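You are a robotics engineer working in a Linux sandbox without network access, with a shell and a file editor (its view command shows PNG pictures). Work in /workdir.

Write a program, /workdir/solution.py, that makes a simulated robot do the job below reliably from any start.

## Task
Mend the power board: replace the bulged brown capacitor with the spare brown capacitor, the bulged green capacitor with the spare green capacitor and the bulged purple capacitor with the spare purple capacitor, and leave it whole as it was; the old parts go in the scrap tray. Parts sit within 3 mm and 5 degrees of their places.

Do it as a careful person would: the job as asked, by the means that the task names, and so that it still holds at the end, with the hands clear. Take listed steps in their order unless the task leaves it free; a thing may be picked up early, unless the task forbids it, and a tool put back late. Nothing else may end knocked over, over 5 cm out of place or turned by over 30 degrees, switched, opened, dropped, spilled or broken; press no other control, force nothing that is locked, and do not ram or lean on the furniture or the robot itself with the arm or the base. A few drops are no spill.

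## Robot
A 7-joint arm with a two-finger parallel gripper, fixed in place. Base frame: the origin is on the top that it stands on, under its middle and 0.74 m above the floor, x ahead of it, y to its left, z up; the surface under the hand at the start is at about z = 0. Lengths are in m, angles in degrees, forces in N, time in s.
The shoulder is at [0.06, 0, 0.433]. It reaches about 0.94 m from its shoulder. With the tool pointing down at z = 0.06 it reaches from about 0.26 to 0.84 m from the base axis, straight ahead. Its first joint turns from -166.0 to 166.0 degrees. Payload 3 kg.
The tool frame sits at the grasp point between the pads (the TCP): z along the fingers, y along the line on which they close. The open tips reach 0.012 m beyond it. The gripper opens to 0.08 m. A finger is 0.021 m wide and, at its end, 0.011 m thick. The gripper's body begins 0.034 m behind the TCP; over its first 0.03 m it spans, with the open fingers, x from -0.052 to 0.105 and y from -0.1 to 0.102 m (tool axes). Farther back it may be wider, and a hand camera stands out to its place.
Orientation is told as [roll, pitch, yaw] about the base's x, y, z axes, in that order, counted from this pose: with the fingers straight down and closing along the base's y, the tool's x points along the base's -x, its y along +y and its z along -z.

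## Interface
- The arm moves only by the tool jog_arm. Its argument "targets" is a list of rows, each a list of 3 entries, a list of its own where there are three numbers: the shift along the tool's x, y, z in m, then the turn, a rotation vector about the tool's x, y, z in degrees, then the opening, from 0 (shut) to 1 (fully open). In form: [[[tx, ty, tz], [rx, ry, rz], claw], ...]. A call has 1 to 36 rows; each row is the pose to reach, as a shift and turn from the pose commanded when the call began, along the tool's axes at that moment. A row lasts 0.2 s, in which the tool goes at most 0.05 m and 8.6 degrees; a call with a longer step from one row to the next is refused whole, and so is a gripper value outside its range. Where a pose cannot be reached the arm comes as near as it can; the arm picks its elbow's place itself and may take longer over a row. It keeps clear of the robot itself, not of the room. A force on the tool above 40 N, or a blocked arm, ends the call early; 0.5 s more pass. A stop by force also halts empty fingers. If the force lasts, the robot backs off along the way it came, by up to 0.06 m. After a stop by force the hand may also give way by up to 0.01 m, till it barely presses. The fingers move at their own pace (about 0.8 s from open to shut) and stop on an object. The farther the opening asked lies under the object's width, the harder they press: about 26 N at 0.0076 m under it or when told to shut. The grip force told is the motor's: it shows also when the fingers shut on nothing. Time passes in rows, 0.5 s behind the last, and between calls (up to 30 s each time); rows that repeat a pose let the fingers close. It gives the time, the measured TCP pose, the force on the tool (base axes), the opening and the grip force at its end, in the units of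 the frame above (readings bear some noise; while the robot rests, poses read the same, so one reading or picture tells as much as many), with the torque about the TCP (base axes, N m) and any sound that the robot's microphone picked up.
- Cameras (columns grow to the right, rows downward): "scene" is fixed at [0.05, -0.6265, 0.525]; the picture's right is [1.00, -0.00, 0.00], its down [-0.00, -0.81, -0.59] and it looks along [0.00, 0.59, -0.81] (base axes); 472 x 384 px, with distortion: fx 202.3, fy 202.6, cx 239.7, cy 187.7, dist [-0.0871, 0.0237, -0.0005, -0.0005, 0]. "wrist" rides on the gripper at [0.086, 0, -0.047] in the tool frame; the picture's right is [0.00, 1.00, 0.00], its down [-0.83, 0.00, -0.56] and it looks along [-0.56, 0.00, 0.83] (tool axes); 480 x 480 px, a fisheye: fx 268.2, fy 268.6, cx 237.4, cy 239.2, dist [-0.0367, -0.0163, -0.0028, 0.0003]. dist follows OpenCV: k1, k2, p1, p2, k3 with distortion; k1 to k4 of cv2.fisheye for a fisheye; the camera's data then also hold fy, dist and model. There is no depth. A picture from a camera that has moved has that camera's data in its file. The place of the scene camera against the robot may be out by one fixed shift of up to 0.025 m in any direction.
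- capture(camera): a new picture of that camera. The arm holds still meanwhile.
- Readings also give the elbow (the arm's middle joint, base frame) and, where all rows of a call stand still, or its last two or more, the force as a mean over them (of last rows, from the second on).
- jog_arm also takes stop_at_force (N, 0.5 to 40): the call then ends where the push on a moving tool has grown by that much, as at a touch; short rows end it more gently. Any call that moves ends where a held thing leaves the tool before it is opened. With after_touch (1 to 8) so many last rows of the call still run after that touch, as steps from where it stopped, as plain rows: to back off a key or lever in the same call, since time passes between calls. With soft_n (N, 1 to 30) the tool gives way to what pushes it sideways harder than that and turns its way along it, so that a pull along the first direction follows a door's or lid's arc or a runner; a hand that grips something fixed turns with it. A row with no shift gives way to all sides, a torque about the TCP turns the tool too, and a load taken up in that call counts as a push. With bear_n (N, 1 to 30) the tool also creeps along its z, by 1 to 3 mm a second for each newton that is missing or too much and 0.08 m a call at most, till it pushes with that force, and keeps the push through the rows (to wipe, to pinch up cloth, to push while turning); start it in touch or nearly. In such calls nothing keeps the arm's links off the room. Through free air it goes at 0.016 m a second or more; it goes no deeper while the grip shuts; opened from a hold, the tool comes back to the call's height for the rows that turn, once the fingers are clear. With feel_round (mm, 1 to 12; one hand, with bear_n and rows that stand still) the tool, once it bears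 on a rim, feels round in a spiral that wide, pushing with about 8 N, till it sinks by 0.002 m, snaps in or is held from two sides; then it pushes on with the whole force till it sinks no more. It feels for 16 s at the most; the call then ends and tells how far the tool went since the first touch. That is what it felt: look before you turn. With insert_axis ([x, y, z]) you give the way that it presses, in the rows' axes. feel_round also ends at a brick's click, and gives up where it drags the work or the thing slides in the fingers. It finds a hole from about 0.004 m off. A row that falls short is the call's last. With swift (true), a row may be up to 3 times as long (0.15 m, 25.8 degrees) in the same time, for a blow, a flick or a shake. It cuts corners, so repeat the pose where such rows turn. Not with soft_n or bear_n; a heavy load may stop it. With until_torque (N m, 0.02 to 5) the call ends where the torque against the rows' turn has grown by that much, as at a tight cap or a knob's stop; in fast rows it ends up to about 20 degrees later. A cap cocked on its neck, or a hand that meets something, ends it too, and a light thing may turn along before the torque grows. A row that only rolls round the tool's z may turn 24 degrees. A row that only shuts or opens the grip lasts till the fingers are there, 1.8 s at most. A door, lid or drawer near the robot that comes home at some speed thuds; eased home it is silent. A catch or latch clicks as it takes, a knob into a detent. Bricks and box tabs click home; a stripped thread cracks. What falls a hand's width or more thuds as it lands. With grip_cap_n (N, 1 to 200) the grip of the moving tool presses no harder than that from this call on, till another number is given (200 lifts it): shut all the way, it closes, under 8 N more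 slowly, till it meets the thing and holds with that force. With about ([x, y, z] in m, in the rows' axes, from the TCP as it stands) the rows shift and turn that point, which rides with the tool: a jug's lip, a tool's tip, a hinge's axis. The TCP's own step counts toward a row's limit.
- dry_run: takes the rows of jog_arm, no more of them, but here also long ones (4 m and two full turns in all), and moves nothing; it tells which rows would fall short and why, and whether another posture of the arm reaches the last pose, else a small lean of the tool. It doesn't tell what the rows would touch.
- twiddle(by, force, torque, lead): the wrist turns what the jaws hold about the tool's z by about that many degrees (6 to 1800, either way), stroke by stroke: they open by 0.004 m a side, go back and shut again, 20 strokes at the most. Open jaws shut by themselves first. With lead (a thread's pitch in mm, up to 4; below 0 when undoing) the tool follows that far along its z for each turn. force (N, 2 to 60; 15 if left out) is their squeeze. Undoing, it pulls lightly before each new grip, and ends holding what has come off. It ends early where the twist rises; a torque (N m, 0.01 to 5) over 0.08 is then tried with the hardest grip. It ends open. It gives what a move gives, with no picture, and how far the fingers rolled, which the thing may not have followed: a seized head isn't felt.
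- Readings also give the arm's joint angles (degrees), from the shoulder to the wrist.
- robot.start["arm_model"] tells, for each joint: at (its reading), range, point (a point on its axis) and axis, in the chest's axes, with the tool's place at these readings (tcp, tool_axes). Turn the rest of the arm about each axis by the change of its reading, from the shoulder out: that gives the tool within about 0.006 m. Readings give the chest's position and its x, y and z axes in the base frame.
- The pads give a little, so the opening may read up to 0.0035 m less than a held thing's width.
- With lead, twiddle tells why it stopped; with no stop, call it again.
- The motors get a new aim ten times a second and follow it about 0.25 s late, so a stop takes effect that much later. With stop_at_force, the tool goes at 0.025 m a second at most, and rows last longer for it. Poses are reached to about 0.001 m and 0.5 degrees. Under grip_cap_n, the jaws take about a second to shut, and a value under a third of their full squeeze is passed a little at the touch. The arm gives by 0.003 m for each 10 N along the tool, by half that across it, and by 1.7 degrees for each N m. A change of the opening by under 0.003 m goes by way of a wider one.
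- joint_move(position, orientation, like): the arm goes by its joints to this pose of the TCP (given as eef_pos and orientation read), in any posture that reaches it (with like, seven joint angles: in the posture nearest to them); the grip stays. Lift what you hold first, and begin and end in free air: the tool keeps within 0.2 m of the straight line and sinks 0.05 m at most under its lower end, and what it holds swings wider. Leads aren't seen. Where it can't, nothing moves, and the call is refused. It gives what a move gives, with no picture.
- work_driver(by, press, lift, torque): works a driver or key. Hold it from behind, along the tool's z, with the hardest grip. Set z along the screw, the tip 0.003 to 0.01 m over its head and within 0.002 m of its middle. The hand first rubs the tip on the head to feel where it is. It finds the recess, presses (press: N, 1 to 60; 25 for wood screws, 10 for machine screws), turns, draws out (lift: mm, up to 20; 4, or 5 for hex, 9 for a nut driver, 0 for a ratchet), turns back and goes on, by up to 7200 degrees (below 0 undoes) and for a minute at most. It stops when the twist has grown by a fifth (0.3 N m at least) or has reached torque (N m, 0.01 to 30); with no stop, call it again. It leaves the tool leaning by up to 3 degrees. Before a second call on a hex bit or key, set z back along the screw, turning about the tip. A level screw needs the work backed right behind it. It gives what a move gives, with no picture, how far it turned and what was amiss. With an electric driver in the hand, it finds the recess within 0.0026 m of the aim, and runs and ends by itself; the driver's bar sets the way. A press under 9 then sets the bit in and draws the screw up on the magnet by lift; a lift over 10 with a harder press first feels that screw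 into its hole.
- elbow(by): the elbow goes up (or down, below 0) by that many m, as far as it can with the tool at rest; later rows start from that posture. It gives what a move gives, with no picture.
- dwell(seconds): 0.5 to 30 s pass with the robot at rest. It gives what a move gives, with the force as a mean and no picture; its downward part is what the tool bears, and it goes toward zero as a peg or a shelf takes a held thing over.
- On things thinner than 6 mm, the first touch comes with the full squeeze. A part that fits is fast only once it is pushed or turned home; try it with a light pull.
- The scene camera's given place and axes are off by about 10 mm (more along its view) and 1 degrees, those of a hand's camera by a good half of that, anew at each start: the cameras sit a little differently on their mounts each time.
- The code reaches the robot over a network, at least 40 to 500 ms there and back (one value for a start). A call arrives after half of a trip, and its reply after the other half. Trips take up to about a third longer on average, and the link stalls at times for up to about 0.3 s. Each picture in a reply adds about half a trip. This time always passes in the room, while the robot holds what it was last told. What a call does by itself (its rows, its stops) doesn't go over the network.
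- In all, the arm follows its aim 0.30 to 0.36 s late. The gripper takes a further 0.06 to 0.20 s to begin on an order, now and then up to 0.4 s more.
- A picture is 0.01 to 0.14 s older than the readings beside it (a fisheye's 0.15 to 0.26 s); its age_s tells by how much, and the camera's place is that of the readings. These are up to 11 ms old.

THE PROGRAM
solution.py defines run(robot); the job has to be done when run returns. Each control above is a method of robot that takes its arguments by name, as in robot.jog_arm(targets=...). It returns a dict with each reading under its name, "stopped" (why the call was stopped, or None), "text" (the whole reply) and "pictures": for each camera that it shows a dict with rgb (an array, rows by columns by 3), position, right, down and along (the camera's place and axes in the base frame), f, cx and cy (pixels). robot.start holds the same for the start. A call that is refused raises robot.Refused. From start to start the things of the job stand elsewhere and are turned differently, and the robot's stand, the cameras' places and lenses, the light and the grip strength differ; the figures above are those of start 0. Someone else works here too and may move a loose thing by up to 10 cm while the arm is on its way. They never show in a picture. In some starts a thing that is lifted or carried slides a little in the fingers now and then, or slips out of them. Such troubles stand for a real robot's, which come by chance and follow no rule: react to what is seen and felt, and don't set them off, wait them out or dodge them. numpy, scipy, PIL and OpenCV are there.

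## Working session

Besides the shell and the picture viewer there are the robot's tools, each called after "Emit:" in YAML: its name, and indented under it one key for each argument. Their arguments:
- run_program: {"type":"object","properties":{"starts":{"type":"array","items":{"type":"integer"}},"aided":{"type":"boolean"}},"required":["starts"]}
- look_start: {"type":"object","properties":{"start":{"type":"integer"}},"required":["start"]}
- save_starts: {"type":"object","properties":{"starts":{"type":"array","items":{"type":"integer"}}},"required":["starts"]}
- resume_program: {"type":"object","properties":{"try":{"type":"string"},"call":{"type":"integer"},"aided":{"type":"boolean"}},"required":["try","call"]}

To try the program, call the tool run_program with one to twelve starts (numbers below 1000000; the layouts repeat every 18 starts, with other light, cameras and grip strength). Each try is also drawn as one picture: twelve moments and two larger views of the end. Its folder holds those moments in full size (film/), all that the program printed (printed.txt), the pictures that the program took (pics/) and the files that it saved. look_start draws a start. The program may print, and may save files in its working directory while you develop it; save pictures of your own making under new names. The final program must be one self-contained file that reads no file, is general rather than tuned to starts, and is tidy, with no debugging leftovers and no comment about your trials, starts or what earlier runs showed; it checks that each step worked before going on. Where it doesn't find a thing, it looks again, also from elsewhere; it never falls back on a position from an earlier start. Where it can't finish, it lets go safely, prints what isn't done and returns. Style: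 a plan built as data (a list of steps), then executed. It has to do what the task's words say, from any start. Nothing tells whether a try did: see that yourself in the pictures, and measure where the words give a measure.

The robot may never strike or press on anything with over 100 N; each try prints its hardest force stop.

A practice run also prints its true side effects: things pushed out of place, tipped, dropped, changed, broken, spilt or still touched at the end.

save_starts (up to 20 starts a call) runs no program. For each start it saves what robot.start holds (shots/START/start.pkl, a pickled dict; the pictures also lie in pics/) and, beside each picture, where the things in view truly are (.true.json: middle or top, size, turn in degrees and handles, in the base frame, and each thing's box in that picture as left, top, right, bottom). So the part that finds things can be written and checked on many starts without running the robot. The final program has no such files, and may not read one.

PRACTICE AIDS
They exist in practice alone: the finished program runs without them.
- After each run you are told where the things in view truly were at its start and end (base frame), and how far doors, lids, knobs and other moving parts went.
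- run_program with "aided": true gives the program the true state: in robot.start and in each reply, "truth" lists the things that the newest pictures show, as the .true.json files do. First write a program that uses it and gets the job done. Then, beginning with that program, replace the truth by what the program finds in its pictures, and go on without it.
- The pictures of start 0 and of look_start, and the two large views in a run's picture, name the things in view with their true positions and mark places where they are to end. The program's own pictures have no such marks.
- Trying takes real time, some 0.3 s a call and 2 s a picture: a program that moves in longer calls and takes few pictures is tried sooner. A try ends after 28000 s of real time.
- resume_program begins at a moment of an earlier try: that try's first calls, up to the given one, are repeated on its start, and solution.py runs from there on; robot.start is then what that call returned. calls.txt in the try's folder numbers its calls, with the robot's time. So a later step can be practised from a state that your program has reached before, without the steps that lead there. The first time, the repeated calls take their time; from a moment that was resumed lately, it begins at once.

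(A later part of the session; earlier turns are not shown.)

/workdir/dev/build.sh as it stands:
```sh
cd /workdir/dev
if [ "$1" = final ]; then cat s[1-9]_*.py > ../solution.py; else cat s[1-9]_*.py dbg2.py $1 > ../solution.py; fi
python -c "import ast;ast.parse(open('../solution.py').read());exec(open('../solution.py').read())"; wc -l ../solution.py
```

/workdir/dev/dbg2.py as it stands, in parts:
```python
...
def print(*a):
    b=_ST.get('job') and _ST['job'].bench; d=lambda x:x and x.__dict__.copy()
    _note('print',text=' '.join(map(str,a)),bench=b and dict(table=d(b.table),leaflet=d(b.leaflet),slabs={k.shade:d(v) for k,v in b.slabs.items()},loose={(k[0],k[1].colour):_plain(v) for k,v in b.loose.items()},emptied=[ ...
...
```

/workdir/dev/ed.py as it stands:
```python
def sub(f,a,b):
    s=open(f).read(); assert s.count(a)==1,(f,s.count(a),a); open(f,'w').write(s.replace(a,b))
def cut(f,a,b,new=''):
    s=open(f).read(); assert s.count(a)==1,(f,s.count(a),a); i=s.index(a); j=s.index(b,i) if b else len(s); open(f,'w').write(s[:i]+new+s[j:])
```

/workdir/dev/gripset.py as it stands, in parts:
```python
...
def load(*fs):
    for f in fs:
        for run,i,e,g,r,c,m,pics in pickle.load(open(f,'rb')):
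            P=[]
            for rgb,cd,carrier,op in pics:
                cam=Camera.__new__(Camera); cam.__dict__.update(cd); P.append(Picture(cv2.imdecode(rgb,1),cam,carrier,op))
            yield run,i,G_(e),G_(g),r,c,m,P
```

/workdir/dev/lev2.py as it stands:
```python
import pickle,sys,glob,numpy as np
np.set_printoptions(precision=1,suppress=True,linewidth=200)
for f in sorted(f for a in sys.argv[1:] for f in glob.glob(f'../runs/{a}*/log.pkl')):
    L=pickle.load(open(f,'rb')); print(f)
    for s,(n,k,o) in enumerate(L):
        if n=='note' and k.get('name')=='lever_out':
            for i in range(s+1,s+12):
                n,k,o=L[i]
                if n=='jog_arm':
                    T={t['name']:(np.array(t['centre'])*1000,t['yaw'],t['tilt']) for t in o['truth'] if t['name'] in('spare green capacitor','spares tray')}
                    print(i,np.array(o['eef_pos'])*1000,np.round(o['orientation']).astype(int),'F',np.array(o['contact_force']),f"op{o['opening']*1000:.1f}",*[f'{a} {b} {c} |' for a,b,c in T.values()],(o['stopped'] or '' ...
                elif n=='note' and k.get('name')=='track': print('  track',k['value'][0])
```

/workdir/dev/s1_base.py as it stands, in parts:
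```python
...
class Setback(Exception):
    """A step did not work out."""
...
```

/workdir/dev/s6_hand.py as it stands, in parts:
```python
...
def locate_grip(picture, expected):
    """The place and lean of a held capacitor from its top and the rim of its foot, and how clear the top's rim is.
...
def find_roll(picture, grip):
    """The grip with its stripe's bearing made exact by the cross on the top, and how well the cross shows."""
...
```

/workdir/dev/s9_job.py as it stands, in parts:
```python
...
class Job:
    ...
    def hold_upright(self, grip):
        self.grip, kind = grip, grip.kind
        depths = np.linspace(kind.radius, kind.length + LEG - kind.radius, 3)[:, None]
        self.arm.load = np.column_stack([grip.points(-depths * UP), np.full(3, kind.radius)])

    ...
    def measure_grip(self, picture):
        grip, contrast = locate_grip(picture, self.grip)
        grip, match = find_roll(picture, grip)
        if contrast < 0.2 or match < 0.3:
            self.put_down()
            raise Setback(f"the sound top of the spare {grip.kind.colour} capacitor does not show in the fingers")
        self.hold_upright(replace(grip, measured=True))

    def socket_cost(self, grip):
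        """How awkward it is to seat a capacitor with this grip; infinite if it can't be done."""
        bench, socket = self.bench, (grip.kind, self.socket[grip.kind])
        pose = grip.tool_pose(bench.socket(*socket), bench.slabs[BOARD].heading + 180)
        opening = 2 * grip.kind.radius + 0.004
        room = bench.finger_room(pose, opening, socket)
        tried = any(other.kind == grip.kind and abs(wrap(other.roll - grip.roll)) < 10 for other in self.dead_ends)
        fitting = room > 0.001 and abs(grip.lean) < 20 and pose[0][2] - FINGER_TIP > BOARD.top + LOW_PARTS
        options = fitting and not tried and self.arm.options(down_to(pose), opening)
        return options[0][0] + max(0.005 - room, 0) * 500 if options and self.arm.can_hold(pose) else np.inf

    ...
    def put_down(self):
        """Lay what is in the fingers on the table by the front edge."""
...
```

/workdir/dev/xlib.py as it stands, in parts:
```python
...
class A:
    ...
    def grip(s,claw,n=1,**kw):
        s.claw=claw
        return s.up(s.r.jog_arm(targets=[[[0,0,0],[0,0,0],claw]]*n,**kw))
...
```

```bash
cd /workdir/dev; python lev2.py 062_start5006 062_start5013 062_start5016; python chk.py 062 | cut -c1-250; for r in ../runs/0*_start*/; do n=${r##*start}; n=${n%%/}; n=${n%%_*}; [ $((n%18)) = 2 ] && echo $r; done | tr '\n' ' '
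```

```text
../runs/062_start5006/log.pkl
501 [ 482.7 -135.5   35.5] [  33    0 -174] F [ 0.8 -0.1 -0.4] op15.1 [ 483. -142.   25.] -51.0 32 | [ 552. -134.    7.] 7.0 0 | 
502 [ 482.6 -136.1   49.3] [  33    0 -174] F [ 0.1  0.  -0.7] op15.1 [ 483. -143.   39.] -51.0 32 | [ 552. -134.    7.] 7.0 0 | 
503 [ 484.2 -148.7   54.5] [   0    0 -174] F [0.  0.4 0.9] op15.1 [ 483. -149.   42.] -55.0 1 | [ 552. -134.    7.] 7.0 0 | 
504 [ 483.8 -148.1   78.7] [   0    0 -174] F [-0.9  0.2 -0.7] op15.1 [ 483. -148.   66.] -55.0 1 | [ 552. -134.    7.] 7.0 0 | 
  track True
../runs/062_start5013/log.pkl
373 [590.   41.1  36.2] [33  0 92] F [0.9 0.9 2. ] op15.9 [584.  40.  26.] -69.0 27 | [609.   4.   8.] 2.0 1 | 
374 [588.9  41.5  49.1] [33  0 91] F [-0.3  0.4 -0.2] op15.2 [583.  40.  39.] -67.0 32 | [608.   7.  17.] 6.0 9 | 
375 [576.   40.6  54.8] [ 0  0 91] F [-0.7 -0.4 -1.8] op15.2 [576.  39.  43.] -66.0 4 | [609.   6.  18.] 5.0 10 | 
376 [576.   41.4  80.1] [ 0  0 91] F [0.6 0.  0. ] op15.1 [576.  40.  68.] -66.0 4 | [607.   5.   7.] 4.0 0 | 
  track True
../runs/062_start5016/log.pkl
384 [ 391.9 -336.3   37.4] [32  0 45] F [-0.6 -0.3  4.2] op15.2 [ 387. -332.   27.] -109.0 31 | [ 393. -390.    8.] -46.0 1 | 
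385 [ 390.6 -336.1   49.5] [33  0 45] F [-0.3 -0.9  0. ] op15.2 [ 386. -332.   39.] -110.0 32 | [ 393. -388.   14.] -44.0 6 | 
386 [ 380.9 -327.3   55.7] [ 0  0 45] F [0.1 0.3 0.3] op15.2 [ 381. -328.   43.] -106.0 2 | [ 393. -390.    7.] -44.0 0 | 
387 [ 380.7 -326.8   80.1] [ 0  0 45] F [-0.7  0.5 -0.4] op15.2 [ 381. -327.   68.] -106.0 2 | [ 393. -390.    7.] -44.0 0 | 
  track True
062_start5004 OK 
062_start5005 OK  591:spare gre slid [0. 1. 2.] 600:LOST
062_start5006 OK  249:spare bro slid [-2.  0.  2.] 316:spare bro slid [-1. -0.  3.] 378:spare bro slid [-1. -0.  3.] 589:spare gre slid [ 0. -0.  2.]
062_start5007 OK  157:spare pur moved 53 255:LOST
062_start5008 OK 
062_start5009 OK 
062_start5010 OK  347:bulged br moved 46
062_start5011 OK  406:spare bro slid [-0.  0.  3.] 508:spare gre slid [1. 0. 2.] 804:spare pur slid [-2.  1.  1.]
062_start5012 OK {'orange plug': 226}
062_start5013 OK {'spares tray': 11}
062_start5014 OK 
062_start5016 OK {'spares tray': 8}
../runs/019_start2/ ../runs/022_start2/ ../runs/023_start2/ ../runs/024_start2/ ../runs/025_start2/ ../runs/026_start2/ ../runs/027_start2/ ../runs/028_start2/ ../runs/029_start2/ ../runs/032_start2/ ../runs/035_start2/ ../runs/041_start20/ ../runs/043_start2/ ../runs/044_start2/ ../runs/047_start1028/ ../runs/048_start2000/ ../runs/051_start3008/ ../runs/062_start5006/ 
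```

```bash
cd /workdir/dev; python tr.py ../runs/062_start5007/ | grep -B12 -A6 "stopped on its way" | cut -c1-220; python tr.py ../runs/062_start5005/ | grep -B8 -A3 "does not show in" | cut -c1-220
```

```text
31 >>> Done: find the board, the trays and the leaflet
32 == calibrate_camera ()
33   dry: would fall short: row 1 (row 1: the arm would meet the robot's body; short by 0.123 m and 50.0 degrees; another posture of the arm reaches the last po
34   c17 t25 joint  [ 379.9 -488.8  230.7] [ 30  23 141] F [-0.1 -0.2  0.5] op80.0  
35   c18 t28 joint  [ 225.3 -187.3  152. ] [   0   15 -136] F [0.  0.1 0.4] op80.0  
37   capture
38   dry: would fall short: row 1 (row 1: the arm would meet the robot's body; short by 0.013 m and 90.0 degrees; another posture of the arm reaches the last po
39   c22 t34 joint  [ 215.9 -150.5  123.2] [ -8  -2 171] F [ 0.1  0.  -0.4] op80.0  
40   c23 t36 joint  [ 209.  -150.2  117.8] [ 10  -2 117] F [-0.3  0.   0.1] op80.0  
41 joint_move REFUSED it found no way there; nothing moved
42   c24 t39 joint  [ 211.2 -154.9  120.9] [ 11   4 103] F [ 1.   0.4 -0.4] op80.0  the arm was blocked (arm near the robot's body); the commanded pose is
44   c26 t42 joint  [ 208.7 -149.7  117.7] [  9  -2 117] F [-0.8  0.3  0.5] op80.0  
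45 >>> the arm was stopped on its way
46 == recover ()
48 == calibrate_camera ()
50   c29 t47 joint  [ 216.6 -149.6  122.9] [ -8  -2 171] F [ 0.4 -0.4 -1.1] op80.0  
51   c30 t50 joint  [ 224.9 -187.4  151.2] [   0   15 -136] F [-0.1  0.4  0.2] op80.0  
53   capture
54   dry: would fall short: row 1 (row 1: the arm would meet the robot's body; short by 0.013 m and 90.0 degrees; another posture of the arm reaches the last po
428 == put_down ()
430   c276 t323 joint  [484.6 298.8 133.6] [  0   0 -69] F [ 0.6  0.  -0.3] op14.7  
431   c277 t325 joint  [420.2  64.6  64.4] [-37  28 -67] F [-0.7 -0.4 -0.2] op14.7  
432   c278 t327 joint  [324.6 -31.2 111.6] [-17  90 -62] F [-0.5 -0.4 -0.5] op14.7  
433   c279 t328 joint  [310.  -30.1  57.3] [-15  90 -60] F [-0.2 -0.1 -0.4] op14.7  
435   c281 t331 jog_a {'stop_at_force': 3.0} [310.1 -30.3  12.9] [-25  90 -71] F [-1.  -0.4  1.4] op14.7  stopped in row 10: the force on the tool changed by as much as was ask
436   c282 t333 jog_a  [310.1 -30.3  12.9] [-21  90 -66] F [0.9 0.2 0.5] op25.9  
437   c283 t334 jog_a  [310.1 -29.1  58.5] [-29  90 -74] F [-0.7 -0.7  0.8] op25.9  
438 >>> the sound top of the spare green capacitor does not show in the fingers
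439 == recover ()
441   c285 t337 jog_a  [310.  -27.8 101.3] [-24  90 -69] F [ 0.5 -0.2  0.1] op25.9  
442 == take_spare (green)
```

```bash
cd /workdir/dev; python tr.py ../runs/062_start5005/ 395 428 | cut -c1-200; cat s6_hand.py
```

```text
395   c259 t305 jog_a  [306.3 -31.   13. ] [82 90 35] F [-0.4 -0.4  0.2] op28.2  
396   c260 t307 jog_a  [306.3 -30.7  13.1] [-49  90 -96] F [0.2 0.8 0.4] op14.7  
397   c261 t308 jog_a  [307.4 -31.6  55. ] [-43  90 -90] F [-0.1 -0.8 -0.6] op14.7  
399   capture
400     locate_grip (grip([-5.  -0.2 -3.5] l-0.1 r64.1) 0.571)
401     find_roll (grip([-5.  -0.2 -3.5] l-0.1 r64.1) 0.855)
402 == turn_spare_for_socket (green)
403 == stand_in_foam ()
405   c265 t312 joint  [418.6  68.6  82.3] [ -8  52 -26] F [-0.2 -0.4 -0.5] op14.7  
406   c266 t313 joint  [474.8 277.6 130. ] [ 0 15  0] F [ 0.1  0.9 -0.8] op14.7  
408   capture
409     fit_rim (block([467.9 282.7] 46.8) (1, 4))
410     track (True block([467.9 282.7] 46.8))
411     find_holes ([469.4 282.5  13. ] 0.342)
412     find_holes ([469.3 282.6  13. ] 0.243)
413     find_holes ([440.5 252.   13. ] 0.255)
414     find_holes ([440.6 252.   13. ] 0.387)
415     find_holes ([497.7 313.1  13. ] 0.284)
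416     find_holes ([497.7 313.   13. ] 0.205)
417 == plug (foam ((0 0) (0.04 0)) (0 180))
419   c270 t317 joint  [472.2 283.1 101.5] [ -5   6 -35] F [ 0.1 -0.3 -0.4] op14.7  
420   c271 t319 joint  [466.7 287.4  79.4] [  0   0 -69] F [ 0.3  0.8 -0.7] op14.7  
423   capture
424     fit_rim (block([469.2 284.9] 46.8) (1, 4))
425     track (True block([469.2 284.9] 46.8))
426     locate_grip (grip([-5.  -0.1 -3.6] l-0.1 r64.1) 0.495)
427     find_roll (grip([-5.  -0.1 -3.6] l-0.1 r62.2) 0.226)
428 == put_down ()
# --------------------------------------------------------------------------- tops, stripes and holes

@dataclass
class Grip:
    """How a capacitor stands in the fingers, in the tool frame: the middle of its top, its lean about the line
    on which they close, and the bearing of its stripe."""
    kind: Kind
    top: np.ndarray
    lean: float = 0.0
    roll: float = 0.0
    measured: bool = False

    @property
    def axes(self):
        """Its own axes: x towards the stripe, z from the legs to the top."""
        return turn("y", self.lean) @ turn("z", self.roll) @ np.diag([1.0, -1.0, -1.0])

    def points(self, local):
        return self.top + local @ self.axes.T

    def tool_pose(self, foot, stripe):
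        """The tool's pose that stands the body on `foot` with the stripe towards that heading."""
        axes = turn("z", stripe) @ self.axes.T
        return foot + self.kind.length * UP - axes @ self.top, axes


def step_across(picture, image, pixels):
    """How an image's values fall from a pixel inside a curve, which runs round its middle, to one outside."""
    normals = unit(np.gradient(pixels, axis=0)[:, ::-1] * [1, -1])
    normals *= np.sign((normals * (pixels - pixels.mean(0))).sum())
    return picture.read(image, pixels - normals) - picture.read(image, pixels + normals)


def lid_contrast(picture, pixels):
    """How clearly a metal top ends at this closed curve, from 0 to about 1."""
    whiteness = picture.whiteness
    inside = picture.read(whiteness, (pixels + pixels.mean(0)) / 2).mean()
    return np.sqrt(np.maximum(step_across(picture, whiteness, pixels), 0) / (inside + 25)).mean()


def foot_contrast(picture, pixels):
    """How clearly the colour changes across this arc, from 0 to about 1."""
    change = np.linalg.norm(step_across(picture, np.sqrt(picture.smooth + 5), pixels), axis=1)
    return np.sqrt(change / 5).mean()


def best_of(score, grid, step):
    """The values that score best: the best of a grid, then polished."""
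    start = np.array(max(grid, key=score), float)
    simplex = start + step * np.eye(len(start) + 1, len(start))
    return minimize(lambda values: -score(values), start, method="Nelder-Mead",
                    options=dict(initial_simplex=simplex, xatol=0.02, fatol=1e-4)).x


def cross_match(picture, grip, shift=0.0):
    """How well the dark lines on a held top agree with a cross at 45 degrees to the stripe (-1 to 1)."""
    radius = grip.kind.radius * LID
    middle, *arms = picture.pixels_on_tool(grip.points(np.vstack([np.zeros(3), circle(np.array([45, 135])) * radius])))
    arms = np.array(arms) - middle
    corner = np.round(middle).astype(int) - 25
    pixels = picture.grid[corner[1]:corner[1] + 51, corner[0]:corner[0] + 51].reshape(-1, 2)
    weights = np.clip((0.8 - np.linalg.norm((pixels - middle) @ np.linalg.inv(arms), axis=1)) / 0.15, 0, 1)
    pixels, weights = pixels[weights > 0], weights[weights > 0]
    gaps = (pixels - middle - shift) @ unit(arms[:, ::-1] * [1, -1]).T
    lines = np.exp(-gaps ** 2 / 1.6).max(1)
    x, y = ((pixels - middle) / 20).T
    shading = np.column_stack([x * 0 + 1, x, y, x * x, x * y, y * y]) * weights[:, None]
    both = np.column_stack([lines, -picture.rgb[pixels[:, 1], pixels[:, 0]].sum(1)]) * weights[:, None]
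    both -= shading @ np.linalg.lstsq(shading, both, rcond=None)[0]
    return float(unit(both[:, 0]) @ unit(both[:, 1]))


def locate_grip(picture, expected):
    """The place and lean of a held capacitor from its top and the rim of its foot, and how clear the top's rim is.

    One camera tells no depth, so the top is taken to have slid along the fingers only."""
    kind = expected.kind
    lid = circle(np.arange(30, 331, 10)) * kind.radius * LID
    foot = circle(np.arange(-55, 56, 5)) * (kind.radius - FOOT_ROUNDING) - kind.length * UP

    def moved(values):
        return replace(expected, top=expected.top + np.array([0, *values[:2]]) / 1000, lean=expected.lean + values[3],
                       roll=expected.roll + 3 * values[4])

    def clarity(values):
        return lid_contrast(picture, picture.pixels_on_tool(moved(values).points(lid * (1 + values[2] / 20))))

    def top_score(values):
        return (clarity(values) + 0.6 * cross_match(picture, moved(values))
                - 0.012 * np.sqrt(1 + (np.array(values[:4]) / [1.0, 2.0, 1.0, 2.0]) ** 2).sum())

    def whole_score(values):
        arc = picture.pixels_on_tool(replace(moved(values), roll=0.0).points(foot))
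        return top_score(values) + 0.5 * foot_contrast(picture, arc)

    slides_and_rolls = lattice([0], np.arange(-10, 14, 0.5), [0], [0], np.arange(-12, 13, 4)).reshape(-1, 5)
    first = best_of(top_score, slides_and_rolls, 0.7)
    values = best_of(whole_score, [[*first[:3], lean, first[4]] for lean in np.arange(-25, 25.1, 1)], 0.7)
    return replace(moved(values), roll=expected.roll), clarity(values)


def find_roll(picture, grip):
    """The grip with its stripe's bearing made exact by the cross on the top, and how well the cross shows."""
    def score(values):
        return cross_match(picture, replace(grip, roll=grip.roll + values[0]), np.array(values[1:]) / 5)

    values = best_of(score, lattice(np.arange(-42, 43, 6), [0], [-5, 0, 5]).reshape(-1, 3), 2.0)
    return replace(grip, roll=grip.roll + values[0]), score(values)


def lid_at(picture, kind, top):
    """For a capacitor that should stand with its top here: where the top shows and how clearly."""
    rim = circle(np.arange(0, 360, 10)) * kind.radius * LID

    def score(shift):
        return lid_contrast(picture, picture.pixels(top + np.append(shift, 0) / 1000 + rim))

    shift = best_of(score, lattice(*[np.arange(-6, 6.1, 1)] * 2).reshape(-1, 2), 0.5)
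    return top + np.append(shift, 0) / 1000, score(shift)


def stripe_towards(picture, kind, top, heading):
    """How much more clearly the stripe's white end shows on the rim of a top at this heading than opposite it."""
    def whiteness(bearings, shares=(0.85, 0.9)):
        points = top + circle(heading + bearings) * np.array(shares)[:, None, None] * kind.radius
        return picture.sample(picture.whiteness, points).mean()

    stripe, flanks = np.arange(-20, 21, 5), np.outer([-1, 1], np.arange(45, 66, 5)).ravel()
    here, opposite = (whiteness(stripe + side) - whiteness(flanks + side) for side in (0, 180))
    return (here - opposite) / (whiteness(np.arange(0, 360, 5), (0.3, 0.5)) + 10)


def top_tint(pictures, kind, top):
    """The tint of a capacitor's top: grey on a sound one, rust red on a bulged one."""
    disc = top + circle(np.arange(0, 360, 30)) * np.array([0.15, 0.3, 0.45])[:, None, None] * kind.radius
    tints = [picture.sample(picture.tint, disc).mean((0, 1)) for picture in pictures if picture.shows(disc).all()]
    return np.median(tints, axis=0) if tints else np.full(2, np.nan)


def find_holes(picture, middle, heading, pitch):
    """The middle of a pair of holes near where it should be, and how dark they are (0 to about 1)."""
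    red = np.log(picture.smooth[..., 0] + 10)
    darkness = cv2.GaussianBlur(cv2.morphologyEx(red, cv2.MORPH_BLACKHAT, np.ones((13, 13))), (0, 0), 1.2)
    places = middle + lattice(*[np.arange(-25, 26) * 1e-4] * 2, [0.0]).reshape(-1, 3)
    holes = places + level(heading) * pitch / 2 * np.array([-1, 1])[:, None, None]
    scores = np.sqrt(picture.sample(darkness, holes).prod(0)) * picture.shows(holes).all(0)
    return places[scores.argmax()], scores.max()
```

```bash
cd /workdir/dev; cat > e1.py <<'EOF'
from ed import *
f='s9_job.py'
cut(f,'''        grip, contrast = locate_grip(picture, self.grip)
''','''    def socket_cost(self''','''        grip, contrast = locate_grip(picture, self.grip)
        rolled, match = find_roll(picture, grip)
        unmoved = self.grip.measured and np.linalg.norm(grip.top - self.grip.top) < 0.001
        if contrast < 0.2 or not (match > 0.3 or unmoved):
            self.put_down()
            raise Setback(f"the sound top of the spare {grip.kind.colour} capacitor does not show in the fingers")
        self.hold_upright(replace(rolled if match > 0.3 else grip, measured=True))

''')
EOF
python e1.py; sh build.sh; mkdir -p ../v/bak062; cp s[1-9]_*.py ../v/bak062/
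```

```text
2088 ../solution.py
```

Emit:
run_program:
  starts: [5015,5017,5018,5019,5020,5021,6014,6032,6021,6024,6015,6013]
  aided: true

```text
start 5015: the program ran to its end; ended at 619 s after 497 calls; force stops 0; side effects: none; picture: runs/063_start5015/film.png
truly, at the start (base frame, m): dead power board middle [0.319, 0.103, 0.031], turned -24.0 degrees; spare brown capacitor middle [0.697, 0.046, 0.009], turned 122.0 degrees; spare green capacitor middle [0.669, -0.078, 0.008], turned 161.0 degrees; spare purple capacitor middle [0.348, -0.066, 0.006], turned 156.0 degrees; bulged brown capacitor middle [0.277, 0.082, 0.045], turned -24.0 degrees; bulged green capacitor middle [0.361, 0.087, 0.041], turned -24.0 degrees; bulged purple capacitor middle [0.378, 0.038, 0.039], turned -24.0 degrees; scrap top [0.591, 0.143, 0.004], turned -19.0 degrees; spares tray middle [0.552, -0.025, 0.007], turned -1.0 degrees; scrap tray middle [0.591, 0.143, 0.014], turned -19.0 degrees
truly, at the end (base frame, m): dead power board middle [0.319, 0.103, 0.031], turned -24.0 degrees; spare brown capacitor middle [0.277, 0.082, 0.044], turned -24.0 degrees; spare green capacitor middle [0.361, 0.087, 0.04], turned -24.0 degrees; spare purple capacitor middle [0.378, 0.038, 0.038], turned -23.0 degrees; bulged brown capacitor middle [0.636, 0.133, 0.013], turned 111.0 degrees; scrap top [0.592, 0.143, 0.004], turned -19.0 degrees; spares tray middle [0.551, -0.024, 0.007], turned -1.0 degrees; scrap tray middle [0.592, 0.143, 0.014], turned -19.0 degrees; repair leaflet middle [0.471, 0.385, 0.133], turned 1.0 degrees; orange plug middle [0.216, 0.328, 0.009], turned 0.0 degrees; red plug middle [0.181, 0.328, 0.009], turned 0.0 degrees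; purple plug middle [0.146, 0.328, 0.009], turned 0.0 degrees; pink plug middle [0.111, 0.328, 0.009], turned 0.0 degrees; white plug middle [0.076, 0.328, 0.009], turned 0.0 degrees; orange lead middle [0.216, 0.441, 0.006]; red lead middle [0.181, 0.441, 0.006]
12 of 12 cpu 43 MB 279 []

start 5017: the program ran to its end; ended at 560 s after 439 calls; force stops 0; side effects: none; picture: runs/063_start5017/film.png
truly, at the start (base frame, m): dead power board middle [0.279, 0.171, 0.031], turned 20.0 degrees; spare brown capacitor middle [0.568, 0.404, 0.009], turned -145.0 degrees; spare green capacitor middle [0.568, 0.312, 0.008], turned -129.0 degrees; spare purple capacitor middle [0.618, 0.353, 0.007], turned -176.0 degrees; bulged brown capacitor middle [0.263, 0.127, 0.045], turned 20.0 degrees; bulged green capacitor middle [0.321, 0.189, 0.041], turned 20.0 degrees; bulged purple capacitor middle [0.366, 0.165, 0.039], turned 20.0 degrees; scrap top [0.42, 0.42, 0.004], turned 46.0 degrees; repair leaflet middle [0.172, 0.492, 0.133], turned 44.0 degrees; scrap tray middle [0.42, 0.42, 0.014], turned 46.0 degrees; orange plug middle [0.027, 0.279, 0.009], turned 45.0 degrees; dust blower middle [0.404, 0.635, 0.059], turned -135.0 degrees; dusting brush middle [0.351, 0.681, 0.065], turned -135.0 degrees; red plug middle [0.002, 0.254, 0.009], turned 45.0 degrees; spares tray middle [0.484, 0.293, 0.007], turned 55.0 degrees
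truly, at the end (base frame, m): dead power board middle [0.279, 0.171, 0.031], turned 20.0 degrees; spare brown capacitor middle [0.263, 0.127, 0.043], turned 20.0 degrees; spare green capacitor middle [0.322, 0.189, 0.04], turned 20.0 degrees; spare purple capacitor middle [0.366, 0.165, 0.038], turned 20.0 degrees; bulged brown capacitor middle [0.415, 0.426, 0.013], turned -13.0 degrees; bulged green capacitor middle [0.458, 0.451, 0.012], turned -14.0 degrees; bulged purple capacitor middle [0.401, 0.399, 0.01], turned 20.0 degrees; scrap top [0.42, 0.421, 0.004], turned 46.0 degrees; spares tray middle [0.484, 0.293, 0.007], turned 55.0 degrees; scrap tray middle [0.42, 0.421, 0.014], turned 46.0 degrees; repair leaflet middle [0.172, 0.492, 0.133], turned 44.0 degrees; orange plug middle [0.027, 0.279, 0.009], turned 45.0 degrees; red plug middle [0.002, 0.254, 0.009], turned 45.0 degrees; orange lead middle [-0.053, 0.358, 0.006]
12 of 12 cpu 38 MB 276 []

start 5018: the program ran to its end; ended at 562 s after 472 calls; force stops 0; side effects: none; picture: runs/063_start5018/film.png
truly, at the start (base frame, m): dead power board middle [0.3, -0.01, 0.031], turned -3.0 degrees; spare brown capacitor middle [0.462, -0.148, 0.009], turned -51.0 degrees; spare green capacitor middle [0.474, -0.013, 0.008], turned 94.0 degrees; spare purple capacitor middle [0.538, -0.186, 0.006], turned 48.0 degrees; bulged brown capacitor middle [0.268, -0.044, 0.045], turned -3.0 degrees; bulged green capacitor middle [0.346, -0.011, 0.041], turned -3.0 degrees; bulged purple capacitor middle [0.378, -0.05, 0.039], turned -3.0 degrees; scrap top [0.598, 0.04, 0.004], turned -4.0 degrees; repair leaflet middle [0.483, 0.317, 0.133], turned 0.0 degrees; scrap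 tray middle [0.598, 0.04, 0.014], turned -4.0 degrees; spares tray middle [0.555, -0.097, 0.007], turned 0.0 degrees; dust blower middle [0.735, 0.213, 0.059], turned 180.0 degrees; orange plug middle [0.216, 0.228, 0.009], turned 0.0 degrees; dusting brush middle [0.73, 0.283, 0.065], turned 180.0 degrees
truly, at the end (base frame, m): dead power board middle [0.3, -0.01, 0.031], turned -3.0 degrees; spare brown capacitor middle [0.268, -0.044, 0.043], turned -3.0 degrees; spare green capacitor middle [0.346, -0.011, 0.04], turned -3.0 degrees; spare purple capacitor middle [0.377, -0.051, 0.038], turned -3.0 degrees; bulged brown capacitor middle [0.627, 0.025, 0.013], turned -148.0 degrees; bulged green capacitor middle [0.588, 0.076, 0.012], turned -146.0 degrees; bulged purple capacitor middle [0.566, 0.04, 0.01], turned -27.0 degrees; scrap top [0.598, 0.04, 0.004], turned -4.0 degrees; spares tray middle [0.555, -0.097, 0.007], turned 0.0 degrees; scrap tray middle [0.598, 0.04, 0.014], turned -4.0 degrees; orange plug middle [0.216, 0.228, 0.009], turned 0.0 degrees; red plug middle [0.181, 0.228, 0.009], turned 0.0 degrees; repair leaflet middle [0.483, 0.317, 0.133], turned 0.0 degrees; purple plug middle [0.146, 0.228, 0.009], turned 0.0 degrees; pink plug middle [0.111, 0.228, 0.009], turned 0.0 degrees; orange lead middle [0.216, 0.341, 0.006]
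12 of 12 cpu 45 MB 279 []

start 5019: the program ran to its end; ended at 602 s after 414 calls; force stops 0; side effects: none; picture: runs/063_start5019/film.png
truly, at the start (base frame, m): dead power board middle [0.314, -0.056, 0.031], turned -25.0 degrees; spare brown capacitor middle [0.734, -0.166, 0.009], turned -108.0 degrees; spare green capacitor middle [0.709, -0.091, 0.008], turned 107.0 degrees; spare purple capacitor middle [0.691, -0.048, 0.006], turned 95.0 degrees; bulged brown capacitor middle [0.271, -0.076, 0.045], turned -25.0 degrees; bulged green capacitor middle [0.356, -0.074, 0.041], turned -25.0 degrees; bulged purple capacitor middle [0.371, -0.123, 0.039], turned -25.0 degrees; scrap top [0.604, 0.064, 0.004], turned 21.0 degrees; spares tray middle [0.611, -0.095, 0.007], turned 14.0 degrees
truly, at the end (base frame, m): dead power board middle [0.314, -0.056, 0.031], turned -25.0 degrees; spare brown capacitor middle [0.271, -0.076, 0.043], turned -25.0 degrees; spare green capacitor middle [0.356, -0.074, 0.04], turned -25.0 degrees; spare purple capacitor middle [0.371, -0.123, 0.038], turned -25.0 degrees; bulged brown capacitor middle [0.613, 0.047, 0.013], turned -151.0 degrees; scrap top [0.604, 0.064, 0.004], turned 21.0 degrees; spares tray middle [0.611, -0.095, 0.007], turned 14.0 degrees; scrap tray middle [0.604, 0.064, 0.014], turned 21.0 degrees; orange plug middle [0.216, 0.228, 0.009], turned 0.0 degrees; repair leaflet middle [0.483, 0.292, 0.133], turned -5.0 degrees; red plug middle [0.181, 0.228, 0.009], turned 0.0 degrees; purple plug middle [0.146, 0.228, 0.009], turned 0.0 degrees; pink plug middle [0.111, 0.228, 0.009], turned 0.0 degrees
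12 of 12 cpu 35 MB 276 []

start 5020: the program ran to its end; ended at 517 s after 466 calls; force stops 0; side effects: none; picture: runs/063_start5020/film.png
truly, at the start (base frame, m): dead power board middle [0.32, 0.073, 0.031], turned 26.0 degrees; spare brown capacitor middle [0.586, -0.065, 0.009], turned 69.0 degrees; spare green capacitor middle [0.644, -0.08, 0.008], turned 179.0 degrees; spare purple capacitor middle [0.665, 0.044, 0.006], turned 85.0 degrees; bulged brown capacitor middle [0.309, 0.027, 0.045], turned 26.0 degrees; bulged green capacitor middle [0.36, 0.095, 0.041], turned 26.0 degrees; bulged purple capacitor middle [0.407, 0.076, 0.039], turned 26.0 degrees; scrap top [0.583, 0.174, 0.004], turned 13.0 degrees; spares tray middle [0.558, 0.023, 0.007], turned -1.0 degrees; scrap tray middle [0.583, 0.174, 0.014], turned 13.0 degrees
truly, at the end (base frame, m): dead power board middle [0.32, 0.073, 0.031], turned 26.0 degrees; spare brown capacitor middle [0.308, 0.027, 0.043], turned 26.0 degrees; spare green capacitor middle [0.36, 0.095, 0.04], turned 26.0 degrees; spare purple capacitor middle [0.408, 0.076, 0.038], turned 26.0 degrees; bulged brown capacitor middle [0.572, 0.184, 0.013], turned 162.0 degrees; bulged green capacitor middle [0.648, 0.166, 0.012], turned 32.0 degrees; bulged purple capacitor middle [0.613, 0.156, 0.01], turned -124.0 degrees; scrap top [0.584, 0.174, 0.004], turned 13.0 degrees; spares tray middle [0.558, 0.023, 0.007], turned -1.0 degrees; scrap tray middle [0.584, 0.174, 0.014], turned 13.0 degrees; repair leaflet middle [0.475, 0.384, 0.133], turned 6.0 degrees; orange plug middle [0.216, 0.328, 0.009], turned 0.0 degrees; red plug middle [0.181, 0.328, 0.009], turned 0.0 degrees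; purple plug middle [0.146, 0.328, 0.009], turned 0.0 degrees; pink plug middle [0.111, 0.328, 0.009], turned 0.0 degrees; white plug middle [0.076, 0.328, 0.009], turned 0.0 degrees
12 of 12 cpu 43 MB 281 []

start 5021: the program ran to its end; ended at 583 s after 519 calls; force stops 0; side effects: none; picture: runs/063_start5021/film.png
truly, at the start (base frame, m): dead power board middle [0.212, -0.204, 0.031], turned -79.0 degrees; spare brown capacitor middle [0.391, -0.57, 0.009], turned -104.0 degrees; spare green capacitor middle [0.253, -0.388, 0.008], turned 74.0 degrees; spare purple capacitor middle [0.284, -0.499, 0.006], turned 77.0 degrees; bulged brown capacitor middle [0.171, -0.181, 0.045], turned -79.0 degrees; bulged green capacitor middle [0.223, -0.248, 0.041], turned -79.0 degrees; bulged purple capacitor middle [0.192, -0.289, 0.039], turned -79.0 degrees; scrap top [0.464, -0.371, 0.004], turned -41.0 degrees; spares tray middle [0.35, -0.45, 0.007], turned -46.0 degrees; scrap tray middle [0.464, -0.371, 0.014], turned -41.0 degrees
truly, at the end (base frame, m): dead power board middle [0.212, -0.204, 0.031], turned -79.0 degrees; spare brown capacitor middle [0.171, -0.181, 0.043], turned -79.0 degrees; spare green capacitor middle [0.223, -0.249, 0.04], turned -79.0 degrees; spare purple capacitor middle [0.192, -0.289, 0.038], turned -79.0 degrees; bulged brown capacitor middle [0.458, -0.395, 0.013], turned -103.0 degrees; bulged green capacitor middle [0.424, -0.348, 0.012], turned -22.0 degrees; bulged purple capacitor middle [0.479, -0.347, 0.01], turned 25.0 degrees; scrap top [0.464, -0.371, 0.004], turned -41.0 degrees; spares tray middle [0.349, -0.449, 0.007], turned -46.0 degrees; orange plug middle [0.314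, 0.008, 0.009], turned -45.0 degrees; scrap tray middle [0.464, -0.371, 0.014], turned -41.0 degrees; red plug middle [0.289, 0.033, 0.009], turned -45.0 degrees; purple plug middle [0.264, 0.058, 0.009], turned -45.0 degrees; repair leaflet middle [0.557, -0.123, 0.133], turned -40.0 degrees; pink plug middle [0.24, 0.083, 0.009], turned -45.0 degrees; white plug middle [0.215, 0.107, 0.009], turned -45.0 degrees
12 of 12 cpu 49 MB 285 []

start 6014: the program ran to its end; ended at 680 s after 555 calls; force stops 0; side effects: none; picture: runs/063_start6014/film.png
truly, at the start (base frame, m): dead power board middle [0.304, -0.003, 0.031], turned -19.0 degrees; spare brown capacitor middle [0.698, -0.089, 0.009], turned 180.0 degrees; spare green capacitor middle [0.484, -0.149, 0.023], turned -55.0 degrees; spare purple capacitor middle [0.632, -0.053, 0.006], turned -173.0 degrees; bulged brown capacitor middle [0.264, -0.028, 0.045], turned -19.0 degrees; bulged green capacitor middle [0.349, -0.016, 0.041], turned -19.0 degrees; bulged purple capacitor middle [0.368, -0.063, 0.039], turned -19.0 degrees; scrap top [0.57, 0.069, 0.004], turned -24.0 degrees; spares tray middle [0.552, -0.136, 0.007], turned 6.0 degrees
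truly, at the end (base frame, m): dead power board middle [0.304, -0.003, 0.031], turned -19.0 degrees; spare brown capacitor middle [0.264, -0.028, 0.043], turned -19.0 degrees; spare green capacitor middle [0.348, -0.016, 0.04], turned -19.0 degrees; spare purple capacitor middle [0.369, -0.064, 0.038], turned -19.0 degrees; bulged brown capacitor middle [0.595, 0.045, 0.013], turned -150.0 degrees; bulged green capacitor middle [0.562, 0.062, 0.012], turned -149.0 degrees; scrap top [0.57, 0.069, 0.004], turned -24.0 degrees; scrap tray middle [0.57, 0.069, 0.014], turned -24.0 degrees; spares tray middle [0.553, -0.135, 0.007], turned 6.0 degrees; orange plug middle [0.216, 0.228, 0.009], turned 0.0 degrees; repair leaflet middle [0.472, 0.301, 0.133], turned -5.0 degrees; red plug middle [0.181, 0.228, 0.009], turned 0.0 degrees; purple plug middle [0.146, 0.228, 0.009], turned 0.0 degrees; pink plug middle [0.111, 0.228, 0.009], turned 0.0 degrees; orange lead middle [0.216, 0.341, 0.006]; red lead middle [0.181, 0.341, 0.006]
12 of 12 cpu 55 MB 281 ['the arm finds no clear way there']

start 6032: the program ran to its end; ended at 615 s after 563 calls; force stops 0; side effects: none; picture: runs/063_start6032/film.png
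truly, at the start (base frame, m): dead power board middle [0.304, -0.003, 0.031], turned -19.0 degrees; spare brown capacitor middle [0.698, -0.089, 0.009], turned 180.0 degrees; spare green capacitor middle [0.484, -0.149, 0.023], turned -55.0 degrees; spare purple capacitor middle [0.632, -0.053, 0.006], turned -173.0 degrees; bulged brown capacitor middle [0.264, -0.028, 0.045], turned -19.0 degrees; bulged green capacitor middle [0.349, -0.016, 0.041], turned -19.0 degrees; bulged purple capacitor middle [0.368, -0.063, 0.039], turned -19.0 degrees; scrap top [0.57, 0.069, 0.004], turned -24.0 degrees; repair leaflet middle [0.472, 0.301, 0.133], turned -5.0 degrees; scrap tray middle [0.57, 0.069, 0.014], turned -24.0 degrees; spares tray middle [0.552, -0.136, 0.007], turned 6.0 degrees; orange plug middle [0.216, 0.228, 0.009], turned 0.0 degrees; dust blower middle [0.735, 0.213, 0.059], turned 180.0 degrees; red plug middle [0.181, 0.228, 0.009], turned 0.0 degrees
truly, at the end (base frame, m): dead power board middle [0.304, -0.004, 0.031], turned -19.0 degrees; spare brown capacitor middle [0.264, -0.028, 0.043], turned -19.0 degrees; spare green capacitor middle [0.348, -0.017, 0.04], turned -19.0 degrees; spare purple capacitor middle [0.368, -0.064, 0.038], turned -19.0 degrees; bulged brown capacitor middle [0.573, 0.047, 0.013], turned -147.0 degrees; bulged green capacitor middle [0.524, 0.075, 0.012], turned -107.0 degrees; bulged purple capacitor middle [0.597, 0.073, 0.01], turned 58.0 degrees; scrap top [0.57, 0.069, 0.004], turned -24.0 degrees; scrap tray middle [0.57, 0.069, 0.014], turned -24.0 degrees; spares tray middle [0.551, -0.135, 0.007], turned 7.0 degrees; orange plug middle [0.216, 0.228, 0.009], turned 0.0 degrees; repair leaflet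 middle [0.472, 0.301, 0.133], turned -5.0 degrees; red plug middle [0.181, 0.228, 0.009], turned 0.0 degrees; purple plug middle [0.146, 0.228, 0.009], turned 0.0 degrees; pink plug middle [0.111, 0.228, 0.009], turned 0.0 degrees; orange lead middle [0.216, 0.341, 0.006]
12 of 12 cpu 48 MB 284 ['the arm finds no clear way there']

start 6021: the program ran to its end; ended at 723 s after 428 calls; force stops 0; side effects: none; picture: runs/063_start6021/film.png
truly, at the start (base frame, m): dead power board middle [0.3, 0.088, 0.031], turned -4.0 degrees; spare brown capacitor middle [0.506, 0.004, 0.009], turned -36.0 degrees; spare green capacitor middle [0.576, 0.041, 0.023], turned -70.0 degrees; spare purple capacitor middle [0.457, -0.017, 0.006], turned -90.0 degrees; bulged brown capacitor middle [0.267, 0.054, 0.045], turned -4.0 degrees; bulged green capacitor middle [0.346, 0.086, 0.041], turned -4.0 degrees; bulged purple capacitor middle [0.377, 0.046, 0.039], turned -4.0 degrees; scrap top [0.525, 0.175, 0.004], turned 0.0 degrees; scrap tray middle [0.525, 0.175, 0.014], turned 0.0 degrees; repair leaflet middle [0.481, 0.37, 0.133], turned -5.0 degrees; spares tray middle [0.607, 0.006, 0.007], turned 2.0 degrees; dust blower middle [0.735, 0.313, 0.059], turned -180.0 degrees
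truly, at the end (base frame, m): dead power board middle [0.3, 0.088, 0.031], turned -4.0 degrees; spare brown capacitor middle [0.268, 0.054, 0.043], turned -4.0 degrees; spare green capacitor middle [0.346, 0.086, 0.04], turned -4.0 degrees; spare purple capacitor middle [0.377, 0.046, 0.038], turned -4.0 degrees; bulged brown capacitor middle [0.504, 0.211, 0.013], turned 119.0 degrees; bulged green capacitor middle [0.552, 0.134, 0.012], turned -77.0 degrees; bulged purple capacitor middle [0.564, 0.175, 0.01], turned -23.0 degrees; scrap top [0.525, 0.175, 0.004], turned 0.0 degrees; scrap tray middle [0.525, 0.175, 0.014], turned 0.0 degrees; repair leaflet middle [0.481, 0.37, 0.133], turned -5.0 degrees; orange plug middle [0.216, 0.328, 0.009], turned 0.0 degrees; red plug middle [0.181, 0.328, 0.009], turned 0.0 degrees; spares tray middle [0.609, 0.005, 0.007], turned 5.0 degrees; purple plug middle [0.146, 0.328, 0.009], turned 0.0 degrees; pink plug middle [0.111, 0.328, 0.009], turned 0.0 degrees; white plug middle [0.076, 0.328, 0.009], turned 0.0 degrees
12 of 12 cpu 39 MB 278 ['the spare brown capacitor is no longer where it was']

start 6024: the program ran to its end; ended at 518 s after 425 calls; force stops 0; side effects: none; picture: runs/063_start6024/film.png
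truly, at the start (base frame, m): dead power board middle [0.276, -0.156, 0.031], turned -77.0 degrees; spare brown capacitor middle [0.419, -0.527, 0.009], turned 133.0 degrees; spare green capacitor middle [0.382, -0.328, 0.023], turned -107.0 degrees; spare purple capacitor middle [0.43, -0.353, 0.006], turned -4.0 degrees; bulged brown capacitor middle [0.234, -0.135, 0.045], turned -77.0 degrees; bulged green capacitor middle [0.289, -0.2, 0.041], turned -77.0 degrees; bulged purple capacitor middle [0.259, -0.242, 0.039], turned -77.0 degrees; scrap top [0.517, -0.274, 0.004], turned -32.0 degrees; spares tray middle [0.395, -0.39, 0.007], turned -45.0 degrees
truly, at the end (base frame, m): dead power board middle [0.276, -0.156, 0.031], turned -77.0 degrees; spare brown capacitor middle [0.234, -0.134, 0.043], turned -77.0 degrees; spare green capacitor middle [0.288, -0.2, 0.04], turned -77.0 degrees; spare purple capacitor middle [0.259, -0.242, 0.038], turned -77.0 degrees; bulged brown capacitor middle [0.538, -0.311, 0.013], turned -45.0 degrees; bulged green capacitor middle [0.502, -0.244, 0.012], turned -62.0 degrees; bulged purple capacitor middle [0.501, -0.27, 0.01], turned -70.0 degrees; scrap top [0.517, -0.274, 0.004], turned -32.0 degrees; spares tray middle [0.392, -0.39, 0.007], turned -46.0 degrees; scrap tray middle [0.517, -0.274, 0.014], turned -32.0 degrees; orange plug middle [0.385, 0.079, 0.009], turned -45.0 degrees; repair leaflet middle [0.618, -0.059, 0.133], turned -53.0 degrees; red plug middle [0.36, 0.104, 0.009], turned -45.0 degrees; purple plug middle [0.335, 0.129, 0.009], turned -45.0 degrees; pink plug middle [0.31, 0.153, 0.009], turned -45.0 degrees; white plug middle [0.286, 0.178, 0.009], turned -45.0 degrees
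12 of 12 cpu 38 MB 278 []

start 6015: the program ran to its end; ended at 688 s after 546 calls; force stops 0; side effects: none; picture: runs/063_start6015/film.png
truly, at the start (base frame, m): dead power board middle [0.233, -0.183, 0.031], turned -46.0 degrees; spare brown capacitor middle [0.2, -0.361, 0.009], turned -30.0 degrees; spare green capacitor middle [0.034, -0.301, 0.008], turned 129.0 degrees; spare purple capacitor middle [0.276, -0.518, 0.006], turned 17.0 degrees; bulged brown capacitor middle [0.186, -0.186, 0.045], turned -46.0 degrees; bulged green capacitor middle [0.267, -0.215, 0.041], turned -46.0 degrees; bulged purple capacitor middle [0.263, -0.265, 0.039], turned -46.0 degrees; scrap top [0.417, -0.323, 0.004], turned -49.0 degrees; spares tray middle [0.339, -0.46, 0.007], turned -48.0 degrees
truly, at the end (base frame, m): dead power board middle [0.233, -0.183, 0.031], turned -46.0 degrees; spare brown capacitor middle [0.187, -0.186, 0.043], turned -46.0 degrees; spare green capacitor middle [0.267, -0.215, 0.04], turned -46.0 degrees; spare purple capacitor middle [0.263, -0.266, 0.038], turned -47.0 degrees; bulged brown capacitor middle [0.426, -0.317, 0.013], turned -157.0 degrees; bulged green capacitor middle [0.426, -0.37, 0.012], turned 166.0 degrees; bulged purple capacitor middle [0.391, -0.289, 0.01], turned -30.0 degrees; scrap top [0.417, -0.323, 0.004], turned -49.0 degrees; scrap tray middle [0.417, -0.323, 0.014], turned -49.0 degrees; repair leaflet middle [0.505, -0.105, 0.133], turned -49.0 degrees; orange plug middle [0.279, 0.044, 0.009], turned -45.0 degrees; spares tray middle [0.339, -0.459, 0.007], turned -48.0 degrees; red plug middle [0.254, 0.069, 0.009], turned -45.0 degrees; purple plug middle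 [0.229, 0.093, 0.009], turned -45.0 degrees; pink plug middle [0.204, 0.118, 0.009], turned -45.0 degrees; orange lead middle [0.359, 0.124, 0.006]
12 of 12 cpu 51 MB 285 ['the arm was stopped on its way']

start 6013: the program ran to its end; ended at 558 s after 487 calls; force stops 0; side effects: none; picture: runs/063_start6013/film.png
truly, at the start (base frame, m): dead power board middle [0.276, 0.129, 0.031], turned 22.0 degrees; spare brown capacitor middle [0.607, 0.282, 0.009], turned -49.0 degrees; spare green capacitor middle [0.524, 0.257, 0.008], turned 29.0 degrees; spare purple capacitor middle [0.587, 0.34, 0.006], turned -93.0 degrees; bulged brown capacitor middle [0.262, 0.084, 0.045], turned 22.0 degrees; bulged green capacitor middle [0.318, 0.148, 0.041], turned 22.0 degrees; bulged purple capacitor middle [0.364, 0.125, 0.039], turned 22.0 degrees; scrap top [0.418, 0.411, 0.004], turned 36.0 degrees; repair leaflet middle [0.169, 0.516, 0.133], turned 40.0 degrees; orange plug middle [0.027, 0.279, 0.009], turned 45.0 degrees; scrap tray middle [0.418, 0.411, 0.014], turned 36.0 degrees; red plug middle [0.002, 0.254, 0.009], turned 45.0 degrees; orange lead middle [-0.053, 0.358, 0.006]; purple plug middle [-0.023, 0.229, 0.009], turned 45.0 degrees; spares tray middle [0.469, 0.283, 0.007], turned 47.0 degrees; red lead middle [-0.078, 0.334, 0.006]
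truly, at the end (base frame, m): dead power board middle [0.276, 0.129, 0.031], turned 22.0 degrees; spare brown capacitor middle [0.262, 0.084, 0.043], turned 22.0 degrees; spare green capacitor middle [0.319, 0.148, 0.04], turned 22.0 degrees; spare purple capacitor middle [0.364, 0.125, 0.038], turned 22.0 degrees; bulged brown capacitor middle [0.42, 0.394, 0.013], turned -105.0 degrees; bulged green capacitor middle [0.45, 0.447, 0.012], turned -14.0 degrees; bulged purple capacitor middle [0.377, 0.409, 0.01], turned 15.0 degrees; scrap top [0.418, 0.411, 0.004], turned 36.0 degrees; spares tray middle [0.469, 0.283, 0.007], turned 47.0 degrees; scrap tray middle [0.418, 0.411, 0.014], turned 36.0 degrees; orange plug middle [0.027, 0.279, 0.009], turned 45.0 degrees; red plug middle [0.002, 0.254, 0.009], turned 45.0 degrees; purple plug middle [-0.023, 0.229, 0.009], turned 45.0 degrees; repair leaflet middle [0.169, 0.516, 0.133], turned 40.0 degrees; pink plug middle [-0.047, 0.204, 0.009], turned 45.0 degrees; white plug middle [-0.072, 0.18, 0.009], turned 45.0 degrees
12 of 12 cpu 42 MB 281 []
```

```bash
cd /workdir/dev; python chk.py 063 | cut -c1-250
```

```text
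063_start5015 OK  335:bulged br moved 50
063_start5017 OK 
063_start5018 OK 
063_start5019 OK 
063_start5020 OK 
063_start5021 OK 
063_start6013 OK 
063_start6014 OK  583:spare gre slid [ 0. -1.  2.] 584:spare gre slid [0. 0. 2.]
063_start6015 OK 
063_start6021 OK {'spares tray': 10} 180:spare bro moved 80 219:spare bro slid [-0. -1.  3.]
063_start6024 OK {'spares tray': 9} 399:spare gre slid [-0. -0.  2.]
063_start6032 OK 
```

```bash
cd /workdir/dev; python - <<'EOF'
import pickle,glob,numpy as np
np.set_printoptions(precision=0,suppress=True,linewidth=200)
for f in sorted(glob.glob('../runs/0[456]*/log.pkl')):
    try: L=pickle.load(open(f,'rb'))
    except Exception as e: continue
    for i,(n,k,o) in enumerate(L):
        if isinstance(o,dict) and o.get('stopped') and 'blocked' in o['stopped']:
            st=[k2['name'] for n2,k2,o2 in L[:i] if n2=='note' and k2['tag']=='enter'][-1]
            print(f.split('/')[2],i,st,n,np.array(o['eef_pos'])*1000,np.array(o['orientation']),'q',np.array(o['joint angles']),'like',np.array(k.get('like',[])),o['stopped'][:50])
EOF
```

```text
049_start2013 291 push_in joint_move [289. -71. 164.] [  0. -20. -50.] q [  -5.   -1.  -21.  170. -133.   12. -203.] like [ -14.   -2.  -13.  172. -128.   13. -209.] the arm was blocked (arm near the robot's body); t
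051_start3009 45 calibrate_camera joint_move [ 218. -158.  126.] [10. 10. 91.] q [  13.   27.  -58.  161. -118.   -9.  -14.] like [  36.   35.  -77.  159. -121.  -20.    7.] the arm was blocked (arm near the robot's body); t
062_start5007 42 calibrate_camera joint_move [ 211. -155.  121.] [ 11.   4. 103.] q [   4.   26.  -51.  160. -122.  -10.  -26.] like [  11.   27.  -55.  160. -125.   -9.   -6.] the arm was blocked (arm near the robot's body); t
063_start6015 42 calibrate_camera joint_move [ 209. -148.  119.] [ 11.   2. 108.] q [   1.   26.  -49.  160. -124.  -10.  -29.] like [  12.   27.  -55.  161. -124.   -9.   -7.] the arm was blocked (arm near the robot's body); t
```

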